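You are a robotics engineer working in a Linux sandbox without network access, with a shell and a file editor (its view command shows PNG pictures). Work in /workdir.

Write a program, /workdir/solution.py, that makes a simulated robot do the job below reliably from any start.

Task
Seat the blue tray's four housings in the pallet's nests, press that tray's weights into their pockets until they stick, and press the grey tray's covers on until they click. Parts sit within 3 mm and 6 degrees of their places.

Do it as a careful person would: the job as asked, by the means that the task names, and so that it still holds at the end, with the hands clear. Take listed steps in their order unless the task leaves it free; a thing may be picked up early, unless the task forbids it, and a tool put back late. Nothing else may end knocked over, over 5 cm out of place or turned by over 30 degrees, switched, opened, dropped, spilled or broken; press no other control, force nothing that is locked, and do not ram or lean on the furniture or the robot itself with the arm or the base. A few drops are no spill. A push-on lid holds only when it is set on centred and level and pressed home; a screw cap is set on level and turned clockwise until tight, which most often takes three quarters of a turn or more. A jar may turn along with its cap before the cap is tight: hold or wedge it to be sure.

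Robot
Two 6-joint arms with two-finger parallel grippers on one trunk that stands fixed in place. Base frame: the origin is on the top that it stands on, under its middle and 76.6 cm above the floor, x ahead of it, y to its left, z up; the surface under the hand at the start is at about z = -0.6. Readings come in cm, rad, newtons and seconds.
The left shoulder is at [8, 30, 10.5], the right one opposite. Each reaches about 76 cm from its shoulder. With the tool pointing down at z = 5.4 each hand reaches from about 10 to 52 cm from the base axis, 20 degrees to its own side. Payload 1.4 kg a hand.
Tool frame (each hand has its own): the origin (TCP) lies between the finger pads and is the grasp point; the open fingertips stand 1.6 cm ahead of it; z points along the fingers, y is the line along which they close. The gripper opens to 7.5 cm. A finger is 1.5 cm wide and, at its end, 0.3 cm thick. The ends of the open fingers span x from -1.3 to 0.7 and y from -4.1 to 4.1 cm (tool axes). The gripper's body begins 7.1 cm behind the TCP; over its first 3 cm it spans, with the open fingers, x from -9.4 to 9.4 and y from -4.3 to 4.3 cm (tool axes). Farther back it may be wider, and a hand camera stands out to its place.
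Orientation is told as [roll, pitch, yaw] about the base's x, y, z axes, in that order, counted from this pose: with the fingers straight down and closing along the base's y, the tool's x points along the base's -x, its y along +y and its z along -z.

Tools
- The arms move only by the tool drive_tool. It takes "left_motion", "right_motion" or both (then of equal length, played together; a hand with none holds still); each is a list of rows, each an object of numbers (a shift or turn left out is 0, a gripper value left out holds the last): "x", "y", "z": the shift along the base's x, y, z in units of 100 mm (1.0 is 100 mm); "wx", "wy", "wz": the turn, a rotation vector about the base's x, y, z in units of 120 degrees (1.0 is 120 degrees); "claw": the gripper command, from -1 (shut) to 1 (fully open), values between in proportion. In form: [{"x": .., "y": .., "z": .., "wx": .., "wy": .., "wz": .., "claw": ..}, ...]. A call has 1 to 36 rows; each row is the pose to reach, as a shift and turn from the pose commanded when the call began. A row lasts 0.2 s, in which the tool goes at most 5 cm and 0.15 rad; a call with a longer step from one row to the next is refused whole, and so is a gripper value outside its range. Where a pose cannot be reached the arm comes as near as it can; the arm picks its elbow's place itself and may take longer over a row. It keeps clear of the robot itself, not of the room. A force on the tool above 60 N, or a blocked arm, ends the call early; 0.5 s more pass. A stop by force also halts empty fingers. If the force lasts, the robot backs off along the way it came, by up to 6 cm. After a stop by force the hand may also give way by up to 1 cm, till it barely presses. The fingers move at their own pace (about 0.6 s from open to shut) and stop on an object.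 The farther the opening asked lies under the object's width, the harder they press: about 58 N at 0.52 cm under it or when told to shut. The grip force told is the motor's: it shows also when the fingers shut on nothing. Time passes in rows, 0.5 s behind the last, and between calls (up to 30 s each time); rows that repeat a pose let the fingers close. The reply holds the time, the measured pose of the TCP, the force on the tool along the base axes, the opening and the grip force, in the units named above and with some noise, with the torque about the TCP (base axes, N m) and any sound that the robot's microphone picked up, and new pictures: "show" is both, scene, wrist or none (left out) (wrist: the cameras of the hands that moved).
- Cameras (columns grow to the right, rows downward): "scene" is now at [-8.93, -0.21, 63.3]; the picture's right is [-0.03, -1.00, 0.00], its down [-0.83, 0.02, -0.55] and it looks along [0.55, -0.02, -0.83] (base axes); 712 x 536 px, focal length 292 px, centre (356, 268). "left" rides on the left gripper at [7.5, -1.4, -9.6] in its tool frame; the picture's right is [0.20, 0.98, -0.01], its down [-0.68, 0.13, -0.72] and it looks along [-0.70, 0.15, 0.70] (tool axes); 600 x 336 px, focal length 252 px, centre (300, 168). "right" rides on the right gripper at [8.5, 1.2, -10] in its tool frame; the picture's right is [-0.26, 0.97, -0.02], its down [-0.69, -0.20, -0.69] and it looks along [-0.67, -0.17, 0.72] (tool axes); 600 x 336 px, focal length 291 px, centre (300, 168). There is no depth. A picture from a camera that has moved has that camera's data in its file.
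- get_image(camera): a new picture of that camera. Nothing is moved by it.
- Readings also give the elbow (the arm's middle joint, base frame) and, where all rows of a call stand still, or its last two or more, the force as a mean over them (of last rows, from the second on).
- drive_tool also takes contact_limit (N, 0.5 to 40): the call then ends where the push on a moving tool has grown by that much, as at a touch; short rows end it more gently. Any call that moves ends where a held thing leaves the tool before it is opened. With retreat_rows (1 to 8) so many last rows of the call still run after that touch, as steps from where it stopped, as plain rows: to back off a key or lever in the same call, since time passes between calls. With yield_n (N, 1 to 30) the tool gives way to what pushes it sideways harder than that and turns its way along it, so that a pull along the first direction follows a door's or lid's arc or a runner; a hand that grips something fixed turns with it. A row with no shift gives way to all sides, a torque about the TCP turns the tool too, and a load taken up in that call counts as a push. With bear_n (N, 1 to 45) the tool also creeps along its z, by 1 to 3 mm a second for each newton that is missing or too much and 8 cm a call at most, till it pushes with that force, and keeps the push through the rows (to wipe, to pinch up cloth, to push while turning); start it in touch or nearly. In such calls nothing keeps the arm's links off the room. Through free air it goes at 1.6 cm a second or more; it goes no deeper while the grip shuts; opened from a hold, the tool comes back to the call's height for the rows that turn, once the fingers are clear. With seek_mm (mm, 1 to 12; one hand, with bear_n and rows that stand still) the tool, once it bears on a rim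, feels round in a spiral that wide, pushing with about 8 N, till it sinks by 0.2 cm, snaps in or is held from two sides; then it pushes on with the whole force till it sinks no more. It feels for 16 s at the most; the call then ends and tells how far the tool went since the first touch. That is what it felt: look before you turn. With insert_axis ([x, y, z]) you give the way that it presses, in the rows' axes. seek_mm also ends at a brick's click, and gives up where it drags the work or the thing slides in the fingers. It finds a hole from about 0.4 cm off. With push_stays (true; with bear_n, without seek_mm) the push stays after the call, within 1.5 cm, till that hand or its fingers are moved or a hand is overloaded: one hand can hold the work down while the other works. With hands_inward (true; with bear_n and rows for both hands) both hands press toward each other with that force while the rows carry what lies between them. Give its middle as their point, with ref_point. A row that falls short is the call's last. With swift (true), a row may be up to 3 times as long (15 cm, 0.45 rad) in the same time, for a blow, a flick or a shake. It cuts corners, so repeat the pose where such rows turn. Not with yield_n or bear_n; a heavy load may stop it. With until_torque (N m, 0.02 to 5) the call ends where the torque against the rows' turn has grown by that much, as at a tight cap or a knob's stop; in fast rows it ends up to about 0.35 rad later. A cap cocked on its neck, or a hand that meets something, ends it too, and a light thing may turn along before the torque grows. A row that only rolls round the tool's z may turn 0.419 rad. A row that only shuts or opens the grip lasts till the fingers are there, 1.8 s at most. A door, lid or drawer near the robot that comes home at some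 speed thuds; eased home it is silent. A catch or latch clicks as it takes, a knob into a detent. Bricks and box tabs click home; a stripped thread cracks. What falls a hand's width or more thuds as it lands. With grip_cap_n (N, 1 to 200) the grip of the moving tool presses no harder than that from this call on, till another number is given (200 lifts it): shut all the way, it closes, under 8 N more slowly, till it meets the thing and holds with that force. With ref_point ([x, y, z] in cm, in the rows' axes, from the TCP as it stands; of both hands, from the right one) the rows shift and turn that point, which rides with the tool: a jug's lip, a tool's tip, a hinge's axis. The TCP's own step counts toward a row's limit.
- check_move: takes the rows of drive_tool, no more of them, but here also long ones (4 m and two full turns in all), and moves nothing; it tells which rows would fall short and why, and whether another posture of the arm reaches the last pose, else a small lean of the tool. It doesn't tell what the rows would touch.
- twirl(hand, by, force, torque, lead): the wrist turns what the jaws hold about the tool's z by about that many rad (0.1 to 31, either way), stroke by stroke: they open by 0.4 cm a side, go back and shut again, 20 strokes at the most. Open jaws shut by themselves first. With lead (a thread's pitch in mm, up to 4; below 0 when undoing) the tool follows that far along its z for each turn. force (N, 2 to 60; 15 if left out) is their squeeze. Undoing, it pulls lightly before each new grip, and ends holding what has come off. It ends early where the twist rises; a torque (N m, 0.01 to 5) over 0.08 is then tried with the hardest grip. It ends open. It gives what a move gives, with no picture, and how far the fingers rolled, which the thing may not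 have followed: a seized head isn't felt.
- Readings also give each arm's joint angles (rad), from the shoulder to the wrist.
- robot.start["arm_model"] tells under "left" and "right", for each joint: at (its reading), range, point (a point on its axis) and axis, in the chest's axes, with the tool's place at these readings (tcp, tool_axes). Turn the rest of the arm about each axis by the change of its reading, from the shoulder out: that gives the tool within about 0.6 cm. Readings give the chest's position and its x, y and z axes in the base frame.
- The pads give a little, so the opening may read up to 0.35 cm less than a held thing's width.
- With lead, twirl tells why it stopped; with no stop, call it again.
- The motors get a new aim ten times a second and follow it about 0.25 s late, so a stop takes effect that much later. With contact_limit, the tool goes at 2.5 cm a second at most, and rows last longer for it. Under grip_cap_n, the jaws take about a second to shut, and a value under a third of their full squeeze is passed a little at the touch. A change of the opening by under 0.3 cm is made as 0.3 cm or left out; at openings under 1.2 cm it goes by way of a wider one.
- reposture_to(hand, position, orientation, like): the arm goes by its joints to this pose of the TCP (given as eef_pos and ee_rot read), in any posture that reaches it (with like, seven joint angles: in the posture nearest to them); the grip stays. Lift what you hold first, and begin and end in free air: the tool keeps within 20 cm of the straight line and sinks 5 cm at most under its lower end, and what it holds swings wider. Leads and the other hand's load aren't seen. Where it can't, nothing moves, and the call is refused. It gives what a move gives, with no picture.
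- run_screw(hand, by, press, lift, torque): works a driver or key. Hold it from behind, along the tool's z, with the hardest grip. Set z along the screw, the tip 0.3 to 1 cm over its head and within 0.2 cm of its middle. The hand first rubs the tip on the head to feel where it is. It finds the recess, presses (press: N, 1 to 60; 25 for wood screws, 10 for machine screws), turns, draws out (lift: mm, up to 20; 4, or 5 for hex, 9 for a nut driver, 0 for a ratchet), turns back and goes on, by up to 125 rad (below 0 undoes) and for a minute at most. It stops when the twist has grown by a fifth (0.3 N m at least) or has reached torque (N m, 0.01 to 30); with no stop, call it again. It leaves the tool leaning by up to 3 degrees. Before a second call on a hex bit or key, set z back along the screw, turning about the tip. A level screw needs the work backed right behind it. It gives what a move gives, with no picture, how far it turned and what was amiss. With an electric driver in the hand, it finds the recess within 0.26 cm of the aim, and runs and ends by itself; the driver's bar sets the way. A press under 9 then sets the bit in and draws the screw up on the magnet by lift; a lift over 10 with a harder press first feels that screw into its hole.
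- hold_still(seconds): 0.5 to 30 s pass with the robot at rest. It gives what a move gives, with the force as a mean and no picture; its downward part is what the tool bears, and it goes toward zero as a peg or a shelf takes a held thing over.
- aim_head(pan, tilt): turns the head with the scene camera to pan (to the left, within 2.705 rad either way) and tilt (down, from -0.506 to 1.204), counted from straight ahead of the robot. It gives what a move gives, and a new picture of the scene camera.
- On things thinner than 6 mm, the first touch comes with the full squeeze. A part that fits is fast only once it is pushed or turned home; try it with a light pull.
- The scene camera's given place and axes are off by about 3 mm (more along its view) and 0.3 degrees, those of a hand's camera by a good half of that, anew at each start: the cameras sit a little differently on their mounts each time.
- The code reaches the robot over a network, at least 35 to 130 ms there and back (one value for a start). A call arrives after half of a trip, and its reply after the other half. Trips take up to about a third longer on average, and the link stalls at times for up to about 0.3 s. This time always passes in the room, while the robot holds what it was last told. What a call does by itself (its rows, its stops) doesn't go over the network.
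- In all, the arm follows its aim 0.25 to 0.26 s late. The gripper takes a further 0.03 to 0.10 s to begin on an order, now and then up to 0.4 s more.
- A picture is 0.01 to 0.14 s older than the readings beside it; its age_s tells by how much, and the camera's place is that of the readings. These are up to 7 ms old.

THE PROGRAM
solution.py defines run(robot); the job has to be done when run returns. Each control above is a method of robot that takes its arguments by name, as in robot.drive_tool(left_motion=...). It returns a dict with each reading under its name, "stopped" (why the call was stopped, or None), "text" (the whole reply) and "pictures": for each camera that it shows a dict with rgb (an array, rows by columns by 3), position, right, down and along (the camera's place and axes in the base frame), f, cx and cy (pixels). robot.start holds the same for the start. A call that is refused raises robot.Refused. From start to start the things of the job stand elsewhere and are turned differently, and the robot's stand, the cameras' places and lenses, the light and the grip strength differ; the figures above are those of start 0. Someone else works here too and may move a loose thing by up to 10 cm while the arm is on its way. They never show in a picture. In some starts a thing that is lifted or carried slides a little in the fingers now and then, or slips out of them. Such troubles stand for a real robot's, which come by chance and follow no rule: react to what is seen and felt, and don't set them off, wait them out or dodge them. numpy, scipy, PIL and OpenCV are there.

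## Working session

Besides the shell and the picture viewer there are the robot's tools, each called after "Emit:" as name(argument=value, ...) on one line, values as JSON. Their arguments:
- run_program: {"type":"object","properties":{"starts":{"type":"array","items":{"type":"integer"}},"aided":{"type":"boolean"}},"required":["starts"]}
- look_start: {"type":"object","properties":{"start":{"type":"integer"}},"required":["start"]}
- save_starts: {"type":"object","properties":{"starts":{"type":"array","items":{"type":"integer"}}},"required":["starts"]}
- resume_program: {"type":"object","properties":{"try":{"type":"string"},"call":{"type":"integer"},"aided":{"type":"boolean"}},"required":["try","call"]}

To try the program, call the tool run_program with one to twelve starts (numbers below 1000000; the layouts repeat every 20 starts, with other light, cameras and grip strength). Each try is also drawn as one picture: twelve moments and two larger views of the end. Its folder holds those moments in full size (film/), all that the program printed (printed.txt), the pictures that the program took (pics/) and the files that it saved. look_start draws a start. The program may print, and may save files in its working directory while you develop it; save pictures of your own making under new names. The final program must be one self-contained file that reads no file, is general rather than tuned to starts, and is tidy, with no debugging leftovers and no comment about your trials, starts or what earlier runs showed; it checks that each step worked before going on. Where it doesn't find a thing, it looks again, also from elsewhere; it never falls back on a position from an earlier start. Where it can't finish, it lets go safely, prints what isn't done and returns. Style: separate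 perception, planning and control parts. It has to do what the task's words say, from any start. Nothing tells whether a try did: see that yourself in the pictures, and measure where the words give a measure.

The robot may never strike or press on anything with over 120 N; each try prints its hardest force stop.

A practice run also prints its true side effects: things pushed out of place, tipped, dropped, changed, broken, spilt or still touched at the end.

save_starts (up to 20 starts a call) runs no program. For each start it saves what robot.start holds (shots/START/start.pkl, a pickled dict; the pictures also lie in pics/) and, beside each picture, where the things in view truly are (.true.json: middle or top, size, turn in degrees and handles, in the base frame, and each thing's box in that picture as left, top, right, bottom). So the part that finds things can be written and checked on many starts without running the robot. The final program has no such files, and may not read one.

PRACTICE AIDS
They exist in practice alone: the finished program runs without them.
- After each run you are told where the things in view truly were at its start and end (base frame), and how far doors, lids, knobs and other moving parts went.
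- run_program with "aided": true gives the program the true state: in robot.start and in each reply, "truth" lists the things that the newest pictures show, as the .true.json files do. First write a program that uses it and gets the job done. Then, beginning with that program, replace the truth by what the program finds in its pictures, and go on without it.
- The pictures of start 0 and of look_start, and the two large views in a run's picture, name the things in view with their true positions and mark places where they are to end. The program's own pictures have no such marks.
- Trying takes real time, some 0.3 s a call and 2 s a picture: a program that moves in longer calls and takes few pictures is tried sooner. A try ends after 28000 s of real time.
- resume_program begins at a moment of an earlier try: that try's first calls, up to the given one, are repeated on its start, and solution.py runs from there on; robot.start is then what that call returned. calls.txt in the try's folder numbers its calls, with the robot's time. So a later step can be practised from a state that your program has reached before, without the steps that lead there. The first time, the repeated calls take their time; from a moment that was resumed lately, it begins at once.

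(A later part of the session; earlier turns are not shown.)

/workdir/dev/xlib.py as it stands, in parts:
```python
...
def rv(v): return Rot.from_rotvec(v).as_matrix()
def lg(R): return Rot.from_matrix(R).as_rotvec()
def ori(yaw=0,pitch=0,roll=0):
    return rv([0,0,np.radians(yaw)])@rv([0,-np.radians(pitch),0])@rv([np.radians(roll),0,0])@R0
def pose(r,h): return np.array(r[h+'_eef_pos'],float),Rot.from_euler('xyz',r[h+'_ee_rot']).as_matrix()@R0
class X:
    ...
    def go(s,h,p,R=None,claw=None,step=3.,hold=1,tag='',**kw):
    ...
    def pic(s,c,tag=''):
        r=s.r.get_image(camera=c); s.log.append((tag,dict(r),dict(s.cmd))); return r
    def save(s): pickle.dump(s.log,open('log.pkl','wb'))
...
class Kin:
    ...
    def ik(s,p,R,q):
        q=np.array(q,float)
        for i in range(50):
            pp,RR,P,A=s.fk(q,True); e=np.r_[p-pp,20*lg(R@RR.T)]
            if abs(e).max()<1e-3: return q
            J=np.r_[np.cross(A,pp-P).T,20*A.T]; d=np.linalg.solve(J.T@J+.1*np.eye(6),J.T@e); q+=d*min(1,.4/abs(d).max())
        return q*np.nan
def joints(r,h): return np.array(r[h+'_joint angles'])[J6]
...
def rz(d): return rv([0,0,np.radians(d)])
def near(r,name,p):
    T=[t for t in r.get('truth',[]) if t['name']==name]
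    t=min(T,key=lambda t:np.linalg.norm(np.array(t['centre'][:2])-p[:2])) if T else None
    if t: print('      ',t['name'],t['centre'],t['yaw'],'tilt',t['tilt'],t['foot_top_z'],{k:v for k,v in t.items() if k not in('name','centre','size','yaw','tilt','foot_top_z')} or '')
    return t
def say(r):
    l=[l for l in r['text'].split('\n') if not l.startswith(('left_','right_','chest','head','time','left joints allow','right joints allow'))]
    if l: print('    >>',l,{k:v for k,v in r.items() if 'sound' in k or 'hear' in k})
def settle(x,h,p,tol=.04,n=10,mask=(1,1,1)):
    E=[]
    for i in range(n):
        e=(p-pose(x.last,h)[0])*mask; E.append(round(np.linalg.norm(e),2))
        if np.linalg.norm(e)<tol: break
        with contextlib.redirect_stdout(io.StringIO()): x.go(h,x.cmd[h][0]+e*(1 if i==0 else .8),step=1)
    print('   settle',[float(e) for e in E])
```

```bash
cd /workdir; d=$(ls -d runs/* | tail -1); echo $d; head -70 $d/printed.txt
```

```text
runs/007_start0
1  left t 23.2 cmd [46.8 18.8  8. ] err [ 0.11 -0.01  0.64] [-0.189 -0.612  0.855] F [-4.9, 1.4, -2.4] open 3.82 0.1 None
   settle [5.85, 0.29, 0.14, 0.12, 0.11, 0.09, 0.09, 0.1, 0.09, 0.09]
12  left t 36.7 cmd [46.76  18.522  2.72 ] err [0.05  0.088 0.29 ] [-0.039 -0.316  0.485] F [5.5, -0.4, 3.1] open 2.11 57.7 None
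       ballast weight [46.8, 18.8, 1.2] -177.0 tilt 0 [0.9, 1.5] 
13  left t 37.9 cmd [46.8 18.8  8. ] err [ 0.11  0.04 -0.06] [-0.038 -0.316  0.6  ] F [-0.6, 0.4, -1.5] open 2.11 57.6 None
14  left t 40.8 cmd [23.    3.78  8.6 ] err [-0.13 -0.02  0.33] [ 0.003 -0.027 -0.682] F [0.9, -1.3, 0.2] open 2.11 57.6 None
   settle [3.63, 0.27, 0.16, 0.14, 0.13, 0.11, 0.05, 0.05, 0.09, 0.09]
       ballast weight [23.0, 4.3, 3.3] -173.0 tilt 2 [3.0, 3.6] 
   settle [0.61, 0.28, 0.06, 0.05, 0.02]
       ballast weight [23.1, 3.9, 3.0] -173.0 tilt 2 [2.7, 3.3] 
31  left t 57.8 cmd [23.264  3.004  4.556] err [-0.244  0.196  0.414] [ 0.269  0.123 -0.46 ] F [0.1, -0.7, 0.0] open 2.11 57.9 None
       ballast weight [23.2, 3.8, 3.0] -173.0 tilt 2 [2.7, 3.3] 
       speaker housing [23.0, 3.8, 2.4] 7.0 tilt 0 [0.6, 4.2] 
32  left t 59.0 cmd [23.252  3.04   4.356] err [-0.212  0.17   0.364] [ 0.157  0.109 -0.366] F [-0.4, 0.0, 0.2] open 2.11 58.1 None
       ballast weight [23.2, 3.8, 2.8] -173.0 tilt 2 [2.5, 3.1] 
       speaker housing [23.0, 3.8, 2.4] 7.0 tilt 0 [0.6, 4.2] 
33  left t 60.4 cmd [23.228  3.07   4.156] err [-0.218  0.17   0.524] [ 0.269  0.123 -0.346] F [0.2, -0.9, 7.5] open 2.11 57.9 None
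       ballast weight [23.2, 3.8, 2.7] -173.0 tilt 2 [2.4, 3.0] 
       speaker housing [23.0, 3.8, 2.4] 7.0 tilt 0 [0.5, 4.2] 
34  left t 63.3 cmd [23.228  3.07   4.156] err [-0.248  0.14   0.544] [ 0.157  0.108 -0.48 ] F [-0.2, -0.3, 0.9] open 2.99 0.2 None
       ballast weight [23.0, 3.8, 2.5] -171.0 tilt 0 [2.3, 2.8] 
35  left t 64.5 cmd [23.    3.26  6.6 ] err [0.14 0.11 0.29] [ 0.313 -1.057  1.023] F [-2.6, 2.6, -1.2] open 2.99 0.1 None
       ballast weight [23.0, 3.8, 2.5] -171.0 tilt 0 [2.3, 2.8] 
36  left t 66.2 cmd [23.    3.26  6.6 ] err [0.06 0.21 0.29] [ 0.331 -0.766  0.908] F [1.5, -2.2, 1.0] open 0.0 44.8 None
   settle [1.8, 0.13, 0.06, 0.06, 0.07, 0.07, 0.07, 0.13, 0.12, 0.08]
47  left t 78.4 cmd [22.972  3.122  4.426] err [0.008 0.188 0.384] [ 0.57  -0.388  0.794] F [0.3, -0.8, 1.0] open 0.0 43.9 None
       ballast weight [23.0, 3.8, 2.5] -171.0 tilt 0 [2.3, 2.8] 
       speaker housing [23.0, 3.8, 2.4] 6.0 tilt 0 [0.6, 4.2] 
48  left t 79.6 cmd [22.984  3.092  4.026] err [-0.044  0.218  0.534] [ 0.57  -0.389  0.68 ] F [1.1, -0.5, 4.1] open 0.0 44.4 None
       ballast weight [23.0, 3.8, 2.5] -171.0 tilt 0 [2.3, 2.8] 
       speaker housing [23.0, 3.8, 2.4] 6.0 tilt 0 [0.6, 4.2] 
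49  left t 80.9 cmd [23.02   3.062  3.626] err [-0.2    0.198  0.844] [ 0.299 -0.077  0.678] F [3.0, 0.1, 14.0] open 0.0 44.1 None
       ballast weight [22.9, 3.7, 2.5] -170.0 tilt 0 [2.3, 2.8] 
       speaker housing [22.9, 3.8, 2.4] 6.0 tilt 0 [0.5, 4.2] 
50  left t 82.1 cmd [23.128  3.062  3.226] err [-0.308  0.218  1.134] [-0.051  0.398  0.735] F [2.4, 0.9, 20.3] open 0.0 44.3 None
       ballast weight [22.9, 3.7, 2.5] -170.0 tilt 0 [2.3, 2.8] 
       speaker housing [22.9, 3.7, 2.3] 6.0 tilt 0 [0.5, 4.2] 
51  left t 83.4 cmd [23.236  3.05   2.826] err [-0.466  0.36   1.384] [-0.009  0.981  0.505] F [2.1, 1.9, 25.1] open 0.0 44.4 None
       ballast weight [22.9, 3.7, 2.5] -171.0 tilt 0 [2.2, 2.8] 
       speaker housing [22.9, 3.7, 2.3] 6.0 tilt 0 [0.5, 4.2] 
52  left t 84.7 cmd [23.374  2.96   2.426] err [-0.664  0.49   1.514] [0.338 1.429 0.5  ] F [2.3, 2.6, 27.5] open 0.0 44.2 None
       ballast weight [22.9, 3.7, 2.5] -171.0 tilt 0 [2.2, 2.8] 
       speaker housing [22.9, 3.7, 2.3] 6.0 tilt 0 [0.5, 4.2] 
53  left t 86.0 cmd [23.548  2.846  2.026] err [-0.788  0.644  1.714] [0.595 1.692 0.38 ] F [1.6, 4.0, 33.0] open 0.0 44.8 None
       ballast weight [22.9, 3.7, 2.4] -171.0 tilt 0 [2.1, 2.7] 
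       speaker housing [22.9, 3.7, 2.3] 6.0 tilt 0 [0.5, 4.2] 
    >> ['heard: snap'] {'heard': 'snap'}
54  left t 87.3 cmd [23.692  2.708  1.626] err [-0.992  0.762  2.044] [0.547 2.089 0.262] F [0.9, 5.3, 40.0] open 0.0 45.0 None
       ballast weight [22.9, 3.7, 2.4] -171.0 tilt 0 [2.1, 2.7] 
       speaker housing [22.9, 3.7, 2.3] 6.0 tilt 0 [0.5, 4.2] 
55  left t 88.5 cmd [23.872  2.582  1.226] err [-1.162  0.868  2.364] [0.782 2.523 0.196] F [3.5, 5.7, 47.5] open 0.0 44.7 None
       ballast weight [22.9, 3.7, 2.4] -171.0 tilt 0 [2.1, 2.7] 
       speaker housing [22.9, 3.7, 2.3] 6.0 tilt 0 [0.5, 4.2] 
56  left t 93.6 cmd [23.    3.26  7.6 ] err [-0.11  0.25  0.12] [-0.014  0.114 -0.182] F [1.0, -0.3, -2.1] open 0.0 44.2 None
       ballast weight [23.0, 3.7, 2.4] -171.0 tilt 0 [2.2, 2.7] 
       speaker housing [23.0, 3.7, 2.4] 6.0 tilt 0 [0.6, 4.2] 
57  left t 96.5 cmd [30. 30. 12.] err [0.1  0.17 0.27] [ 0.694 -0.565  1.321] F [-3.2, -0.1, -1.7] open 0.0 44.7 None
58  right t 99.2 cmd [ 25.1  -20.35   6.5 ] err [-0.2  -0.08  0.13] [-0.137  0.784 -0.675] F [2.5, 2.2, 0.8] open 4.5 0.1 None
   settle [4.29, 0.12, 0.13, 0.13, 0.08, 0.08, 0.11, 0.13, 0.07, 0.07]
69  right t 112.6 cmd [ 25.156 -20.486   2.332] err [-0.086  0.126  0.008] [-0.009  0.308 -0.271] F [-3.0, -1.3, 0.1] open 2.16 58.0 None
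       housing cover [25.3, -20.7, 0.6] 127.0 tilt 0 [-0.2, 1.5] 
70  right t 114.0 cmd [ 25.1  -20.35   8.5 ] err [ 0.02  0.12 -0.35] [ 0.377 -0.137  0.015] F [0.5, 0.3, -2.4] open 2.16 57.8 None
71  right t 115.7 cmd [ 26. -12.   9.] err [0.03 0.14 0.  ] [ 0.688 -0.29  -0.823] F [-2.4, -2.6, -1.3] open 2.16 58.3 None
72  right t 117.8 cmd [23.    3.78  9.6 ] err [ 0.    0.35 -0.09] [ 0.726 -0.068 -0.628] F [-1.5, -4.3, -1.8] open 2.16 58.1 None
   settle [1.94, 0.51, 0.26, 0.11, 0.08, 0.08, 0.05, 0.12, 0.0]
       housing cover [23.4, 3.2, 5.8] -173.0 tilt 1 [4.8, 6.8] 
   settle [0.92, 0.11, 0.07, 0.06, 0.05, 0.05, 0.05, 0.05, 0.05, 0.1]
       housing cover [22.9, 3.6, 5.2] -172.0 tilt 1 [4.2, 6.3] 
93  right t 138.7 cmd [22.458  4.354  6.872] err [-0.138 -0.074  0.038] [-0.259  0.306  0.405] F [0.2, 1.5, 0.5] open 2.16 57.6 None
       housing cover [22.9, 3.6, 5.0] -172.0 tilt 1 [4.0, 6.1] 
```

```bash
cd /workdir; grep -n -E " 13[3-9]\.| 12[5-9]\." runs/007_start0/calls.txt; cat > dev/e5.py <<'E'
def run(robot):
    x=X(robot); h='right'; N=np.array([23.0,3.78,.6])
    def st(r):
        print(r['time'],r[h+'_eef_pos'],r[h+'_ee_rot'],r[h+'_contact_force'],r['stopped']); say(r); near(r,'housing cover',N);near(r,'speaker housing',N)
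    try:
        st(robot.drive_tool(right_motion=[{'z':0}],show='wrist'))
        st(robot.drive_tool(right_motion=[{'z':0}]*10,bear_n=35,seek_mm=5,show='wrist'))
        st(robot.drive_tool(right_motion=[{'z':0}]*10,bear_n=45,show='wrist'))
        st(robot.drive_tool(right_motion=[{'z':0}]*2,show='wrist'))
        st(robot.drive_tool(right_motion=[{'z':0,'claw':0}]*3,show='wrist'))
        st(robot.drive_tool(right_motion=[{'z':.4}]*2,show='wrist'))
    finally: x.save()
E
cat dev/xlib.py dev/e5.py > solution.py
```

```text
92:92 125.5 s drive_tool
93:93 126.6 s drive_tool
94:94 126.7 s get_image
95:95 127.8 s drive_tool
96:96 128.8 s drive_tool
97:97 129.9 s drive_tool
100:100 133.0 s drive_tool
101:101 134.1 s drive_tool
102:102 135.1 s drive_tool
103:103 136.2 s drive_tool
104:104 137.3 s drive_tool
105:105 137.4 s get_image
106:106 138.7 s drive_tool
```

Emit:
resume_program(try="007_start0", call=103, aided=true)

```text
start 0: the program ran to its end; ended at 161 s after 6 calls; force stops 0; side effects: none; picture: runs/008_start0/film.png
truly, at the start (base frame, cm): nest pallet middle [29.8, -0.7, 0.6], turned -83.0 degrees; speaker housing middle [25.1, 19.2, 2.0], turned 17.0 degrees; speaker housing middle [25.7, 31.1, 2.0], turned -54.0 degrees; speaker housing middle [37.4, 18.8, 2.0], turned 135.0 degrees; speaker housing middle [37.9, 29.2, 2.0], turned 157.0 degrees; ballast weight middle [46.8, 18.8, 1.2], turned -177.0 degrees; housing cover middle [38.5, -20.2, 0.6], turned -95.0 degrees; ballast weight middle [47.0, 24.0, 1.2], turned -179.0 degrees; housing cover middle [40.2, -31.2, 0.6], turned 178.0 degrees; ballast weight middle [46.9, 28.5, 1.2], turned -164.0 degrees; housing cover middle [25.3, -20.7, 0.6], turned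 127.0 degrees; ballast weight middle [46.4, 33.5, 1.2], turned 172.0 degrees; housing cover middle [24.2, -31.8, 0.6], turned 38.0 degrees; housing tray middle [33.9, 25.5, 0.4], turned 93.0 degrees; work board middle [38.4, 36.1, -0.4], turned -87.0 degrees; cover tray middle [31.9, -26.0, -0.2], turned -88.0 degrees
truly, at the end (base frame, cm): nest pallet middle [29.8, -0.7, 0.6], turned -83.0 degrees; speaker housing middle [22.9, 3.7, 2.4], turned 6.0 degrees; speaker housing middle [25.7, 31.1, 2.0], turned -54.0 degrees; speaker housing middle [37.4, 18.9, 2.0], turned 135.0 degrees; speaker housing middle [37.9, 29.2, 2.0], turned 157.0 degrees; ballast weight middle [47.0, 24.0, 1.2], turned -179.0 degrees; ballast weight middle [46.9, 28.5, 1.2], turned -164.0 degrees; housing cover middle [22.7, 3.3, 4.7], turned -171.0 degrees; ballast weight middle [46.4, 33.5, 1.2], turned 172.0 degrees; housing tray middle [33.9, 25.5, 0.4], turned 93.0 degrees; work board middle [38.4, 36.1, -0.4], turned -87.0 degrees; mobile phone middle [35.6, 42.4, 0.2], turned -86.0 degrees; steel weight middle [54.8, 37.2, 0.0], turned -96.0 degrees; steel weight middle [54.5, 43.1, 0.0], turned -94.0 degrees; cover tray middle [31.9, -26.0, -0.2], turned -88.0 degrees; steel weight middle [54.0, 53.1, 1.6], turned -85.0 degrees
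137.1 [22.32, 4.31, 7.13] [0.005, 0.0, 2.276] [0.9, 2.2, 1.7] None
       housing cover [22.9, 3.6, 5.2] -172.0 tilt 1 [4.2, 6.3] 
       speaker housing [23.0, 3.7, 2.4] 6.0 tilt 0 [0.6, 4.2] 
154.5 [21.85, 4.0, 6.59] [0.0, 0.03, 2.293] [2.3, -4.4, 4.9] None
    >> ['the right tool went since the first touch: [-0.21, -0.16, -0.09]'] {}
       housing cover [22.7, 3.2, 4.8] -171.0 tilt 3 [3.6, 6.0] 
       speaker housing [22.9, 3.8, 2.5] 7.0 tilt 2 [0.4, 4.5] 
157.2 [22.0, 3.67, 5.52] [-0.024, 0.061, 2.29] [-0.4, 8.0, 45.4] None
       housing cover [22.7, 3.2, 4.8] -171.0 tilt 4 [3.6, 6.0] 
       speaker housing [22.9, 3.8, 2.4] 7.0 tilt 1 [0.4, 4.3] 
158.3 [22.01, 3.65, 5.52] [-0.024, 0.063, 2.29] [-0.7, 6.6, 44.2] None
       housing cover [22.7, 3.2, 4.8] -171.0 tilt 4 [3.5, 6.0] 
       speaker housing [23.0, 3.8, 2.4] 7.0 tilt 2 [0.4, 4.3] 
159.8 [22.48, 4.09, 5.52] [-0.054, 0.07, 2.292] [-1.8, 1.3, 41.0] None
       housing cover [22.8, 3.2, 4.7] -172.0 tilt 5 [3.5, 5.9] 
       speaker housing [23.0, 3.7, 2.3] 7.0 tilt 1 [0.5, 4.2] 
160.8 [20.89, 4.5, 7.03] [0.015, -0.005, 2.283] [-1.5, -3.9, -2.2] None
       housing cover [22.7, 3.3, 4.7] -171.0 tilt 5 [3.5, 6.0] 
       speaker housing [22.9, 3.7, 2.4] 6.0 tilt 0 [0.6, 4.2]
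```

```bash
cd /workdir; cat > dev/e5.py <<'E'
def run(robot):
    x=X(robot); h='right'; N=np.array([23.0,3.78,.6])
    def st(r):
        say(r); near(r,'housing cover',N);near(r,'speaker housing',N)
    try:
        for dx,dy in ((-.1,.2),(-.1,.35),(-.1,.5),(.1,.2),(.25,.2),(-.3,.2),(-.45,.2),(-.1,.2)):
            print('=====',dx,dy)
            c=np.array([22.32+dx,4.31+dy,7.15])
            settle(x,h,c,tol=.06,n=5)
            for i in range(8):
                e=(c-pose(x.last,h)[0])*[1,1,0]
                r=x.go(h,x.cmd[h][0]+.6*e-.2*Z,hold=2)
                if r[h+'_contact_force'][2]>4 or r['stopped']: break
            st(x.pic(h))
        for i in range(12):
            r=x.go(h,x.cmd[h][0]-.4*Z,hold=2,show='wrist'); st(r)
            if r[h+'_contact_force'][2]>45 or r['stopped'] or r.get('heard'): break
        r=x.go(h,c-.9*Z)
        r=x.go(h,c-.9*Z,claw=4,hold=3)
        st(x.go(h,c+3*Z,show='both'))
    finally: x.save()
E
cat dev/xlib.py dev/e5.py > solution.py
```

```text
(no output)
```

Emit:
resume_program(try="007_start0", call=103, aided=true)

```text
start 0: the program ran to its end; ended at 233 s after 90 calls; force stops 0; side effects: none; picture: runs/009_start0/film.png
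truly, at the start (base frame, cm): nest pallet middle [29.8, -0.7, 0.6], turned -83.0 degrees; speaker housing middle [25.1, 19.2, 2.0], turned 17.0 degrees; speaker housing middle [25.7, 31.1, 2.0], turned -54.0 degrees; speaker housing middle [37.4, 18.8, 2.0], turned 135.0 degrees; speaker housing middle [37.9, 29.2, 2.0], turned 157.0 degrees; ballast weight middle [46.8, 18.8, 1.2], turned -177.0 degrees; housing cover middle [38.5, -20.2, 0.6], turned -95.0 degrees; ballast weight middle [47.0, 24.0, 1.2], turned -179.0 degrees; housing cover middle [40.2, -31.2, 0.6], turned 178.0 degrees; ballast weight middle [46.9, 28.5, 1.2], turned -164.0 degrees; housing cover middle [25.3, -20.7, 0.6], turned 127.0 degrees; ballast weight middle [46.4, 33.5, 1.2], turned 172.0 degrees; housing cover middle [24.2, -31.8, 0.6], turned 38.0 degrees; housing tray middle [33.9, 25.5, 0.4], turned 93.0 degrees; work board middle [38.4, 36.1, -0.4], turned -87.0 degrees; cover tray middle [31.9, -26.0, -0.2], turned -88.0 degrees
truly, at the end (base frame, cm): nest pallet middle [29.8, -0.7, 0.6], turned -83.0 degrees; speaker housing middle [23.1, 3.7, 2.4], turned 6.0 degrees; speaker housing middle [25.7, 31.1, 2.0], turned -54.0 degrees; speaker housing middle [37.4, 18.9, 2.0], turned 135.0 degrees; speaker housing middle [37.9, 29.2, 2.0], turned 157.0 degrees; housing cover middle [38.5, -20.2, 0.6], turned -95.0 degrees; ballast weight middle [47.0, 24.0, 1.2], turned -179.0 degrees; ballast weight middle [46.9, 28.5, 1.2], turned -164.0 degrees; housing cover middle [22.9, 3.7, 4.5], turned -172.0 degrees; ballast weight middle [46.4, 33.5, 1.2], turned 172.0 degrees; housing tray middle [33.9, 25.5, 0.4], turned 93.0 degrees; work board middle [38.4, 36.1, -0.4],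 turned -87.0 degrees; mobile phone middle [35.6, 42.4, 0.2], turned -86.0 degrees; steel weight middle [54.8, 37.2, 0.0], turned -96.0 degrees; steel weight middle [54.5, 43.1, 0.0], turned -94.0 degrees; cover tray middle [31.9, -26.0, -0.2], turned -88.0 degrees
7.058] err [ 0.01  -0.138 -0.118] [-0.306 -0.259 -0.401] F [0.9, 3.8, 0.2] open 2.16 57.8 None
80  right t 220.9 cmd [22.218  4.612  6.858] err [-0.068 -0.262 -0.068] [-0.293 -0.097 -0.401] F [1.5, 4.9, 4.7] open 2.16 57.9 None
    >> ['taken'] {}
       housing cover [22.6, 3.7, 4.9] -172.0 tilt 1 [3.9, 5.9] 
       speaker housing [23.0, 3.8, 2.4] 6.0 tilt 2 [0.5, 4.4] 
82  right t 222.3 cmd [22.218  4.612  6.458] err [-0.078 -0.282  0.272] [-0.219 -0.185 -0.401] F [1.2, 3.8, 9.2] open 2.16 57.9 None
       housing cover [22.5, 3.7, 4.9] -172.0 tilt 1 [3.9, 5.9] 
       speaker housing [23.0, 3.8, 2.4] 6.0 tilt 2 [0.5, 4.4] 
83  right t 223.6 cmd [22.218  4.612  6.058] err [-0.088 -0.312  0.572] [-0.101 -0.235 -0.401] F [-0.2, 1.1, 13.3] open 2.16 58.0 None
       housing cover [22.5, 3.6, 4.9] -172.0 tilt 1 [3.9, 5.9] 
       speaker housing [23.0, 3.8, 2.4] 5.0 tilt 2 [0.5, 4.4] 
84  right t 224.9 cmd [22.218  4.612  5.658] err [-0.098 -0.422  0.902] [-0.077 -0.441 -0.343] F [-0.2, 3.8, 21.5] open 2.16 58.6 None
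       housing cover [22.5, 3.6, 4.9] -172.0 tilt 1 [3.9, 5.9] 
       speaker housing [23.0, 3.7, 2.4] 5.0 tilt 2 [0.4, 4.4] 
85  right t 226.1 cmd [22.218  4.612  5.258] err [-0.078 -0.592  1.072] [-0.32  -0.42  -0.401] F [-0.4, 2.3, 24.0] open 2.16 57.9 None
       housing cover [22.6, 3.5, 4.9] -172.0 tilt 2 [3.8, 5.9] 
       speaker housing [23.0, 3.7, 2.4] 5.0 tilt 1 [0.5, 4.4] 
86  right t 227.4 cmd [22.218  4.612  4.858] err [-0.088 -0.642  1.362] [-0.47  -0.774 -0.227] F [-1.4, 3.1, 29.0] open 2.16 58.1 None
       housing cover [22.6, 3.5, 4.8] -172.0 tilt 2 [3.7, 6.0] 
       speaker housing [23.0, 3.7, 2.4] 5.0 tilt 1 [0.5, 4.3] 
87  right t 228.6 cmd [22.218  4.612  4.458] err [ 0.112 -0.492  1.352] [-0.518 -1.868 -0.099] F [-5.0, 3.7, 28.0] open 2.16 57.2 None
    >> ['heard: snap'] {'heard': 'snap'}
       housing cover [22.8, 3.7, 4.5] -172.0 tilt 0 [3.6, 5.4] 
       speaker housing [23.0, 3.7, 2.3] 6.0 tilt 0 [0.5, 4.2] 
88  right t 229.7 cmd [22.22  4.51  6.25] err [ 0.2  -0.17  0.1 ] [ 0.089 -1.349 -0.508] F [-3.5, -4.2, 1.8] open 2.16 58.1 None
89  right t 231.3 cmd [22.22  4.51  6.25] err [ 0.07 -0.08 -0.01] [ 0.224 -0.71  -0.514] F [-1.4, -2.1, -0.6] open 3.98 0.0 None
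90  right t 232.6 cmd [22.22  4.51 10.15] err [ 0.12  0.   -0.31] [ 0.15  -0.623 -0.514] F [-0.3, -0.7, -2.1] open 3.98 0.0 None
       housing cover [22.9, 3.7, 4.5] -172.0 tilt 0 [3.6, 5.4] 
       speaker housing [23.1, 3.7, 2.4] 6.0 tilt 0 [0.6, 4.2]
```

```bash
cd /workdir; d=$(ls -d runs/* | tail -1); echo $d; grep -B1 -A1 -E "housing cover" $d/printed.txt | head -32
```

```text
runs/009_start0
    >> ['taken'] {}
       housing cover [22.7, 3.7, 4.7] -172.0 tilt 1 [3.7, 5.7] 
       speaker housing [22.9, 3.8, 2.4] 7.0 tilt 1 [0.5, 4.2] 
--
    >> ['taken'] {}
       housing cover [22.8, 4.0, 5.0] -172.0 tilt 1 [4.0, 5.9] 
       speaker housing [23.0, 3.8, 2.5] 7.0 tilt 3 [0.4, 4.6] 
--
    >> ['taken'] {}
       housing cover [22.7, 4.1, 5.0] -172.0 tilt 0 [4.0, 5.9] 
       speaker housing [23.0, 3.8, 2.5] 7.0 tilt 3 [0.4, 4.5] 
--
    >> ['taken'] {}
       housing cover [22.9, 3.8, 4.7] -172.0 tilt 1 [3.7, 5.6] 
       speaker housing [23.0, 3.8, 2.4] 7.0 tilt 0 [0.5, 4.2] 
--
    >> ['taken'] {}
       housing cover [22.9, 3.8, 4.7] -172.0 tilt 1 [3.7, 5.7] 
       speaker housing [23.1, 3.8, 2.4] 6.0 tilt 0 [0.6, 4.2] 
--
    >> ['taken'] {}
       housing cover [22.5, 3.8, 4.9] -172.0 tilt 1 [3.9, 5.9] 
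       speaker housing [23.0, 3.8, 2.5] 6.0 tilt 2 [0.5, 4.4] 
--
    >> ['taken'] {}
       housing cover [22.4, 3.6, 5.0] -172.0 tilt 1 [4.0, 6.0] 
       speaker housing [23.0, 3.8, 2.4] 6.0 tilt 1 [0.5, 4.3] 
--
    >> ['taken'] {}
       housing cover [22.6, 3.7, 4.9] -172.0 tilt 1 [3.9, 5.9] 
       speaker housing [23.0, 3.8, 2.4] 6.0 tilt 2 [0.5, 4.4] 
82  right t 222.3 cmd [22.218  4.612  6.458] err [-0.078 -0.282  0.272] [-0.219 -0.185 -0.401] F [1.2, 3.8, 9.2] open 2.16 57.9 None
```

```bash
cd /workdir; cat > dev/e6.py <<'E'
def run(robot):
    x=X(robot); rng=np.random.default_rng(int(robot.start['pictures']['scene']['f']*10))
    T=robot.start['truth']; pal=[t for t in T if t['name']=='nest pallet'][0]; z0=pal['foot_top_z'][0]
    nests=[np.array(pal['centre'])+rz(pal['yaw']+90)@[a*6.25,b*5.25,1.3] for a in(-1,1) for b in(-1,1)]
    def tops(n): return [np.r_[t['centre'][:2],t['foot_top_z'][1]] for t in T if t['name']==n]
    try:
        x.go('left',[30,52,20],ori(40));x.go('right',[30,-52,20],ori(-40),show='both')
        for h,S in (('left',[tops('speaker housing'),[p+[0,0,2] for p in tops('ballast weight')],nests]),('right',[tops('housing cover'),nests])):
            K=Kin(robot.start,h); home=x.cmd[h]
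            for G in S:
                x.go(h,[28,20 if h=='left' else -20,12],ori(0))
                for k in range(12 if G is nests else 7):
                    for _ in range(500):
                        p=G[rng.integers(len(G))]+[*rng.uniform(-1,1,2),rng.uniform(3.6,7)]
                        R=ori(rng.uniform(-120,120),rng.uniform(-10,25),rng.uniform(-15,15))
                        if p[0]-p[2]*0+10*R[0,0]>42 and G is nests: continue
                        q=joints(x.last,h); p0,Ra=x.cmd[h]; ok=True
                        for u in np.linspace(0,1,12):
                            q=K.ik(p0+(p-p0)*u,rv(lg(R@Ra.T)*u)@Ra,q)
                            if not((q>K.rng[:,0]+.05)&(q<K.rng[:,1]-.05)).all() or not .5<q[2]<2.2: ok=False;break
                        if ok: break
                    else: continue
                    r=x.go(h,p,R,claw=float(rng.choice([0,2.2,4,7.5])),show='wrist',hold=2); say(r)
                    if 'out of reach' in r['text']: x.cmd[h]=pose(r,h)
                    if k==3 and G is nests:
                        for d in ([.8,0,0],[0,0,0],[-.8,0,0],[0,0,0],[0,.8,0],[0,0,0],[0,-.8,0],[0,0,0],[0,0,.8],[0,0,0]): x.go(h,p+d,show='wrist',tag='small')
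                x.go(h,x.cmd[h][0]+[-2,0,2])
            x.go(h,[28,20 if h=='left' else -20,12],ori(0));x.go(h,*home)
    finally: x.save()
E
cat dev/xlib.py dev/e6.py > solution.py
```

```text
(no output)
```

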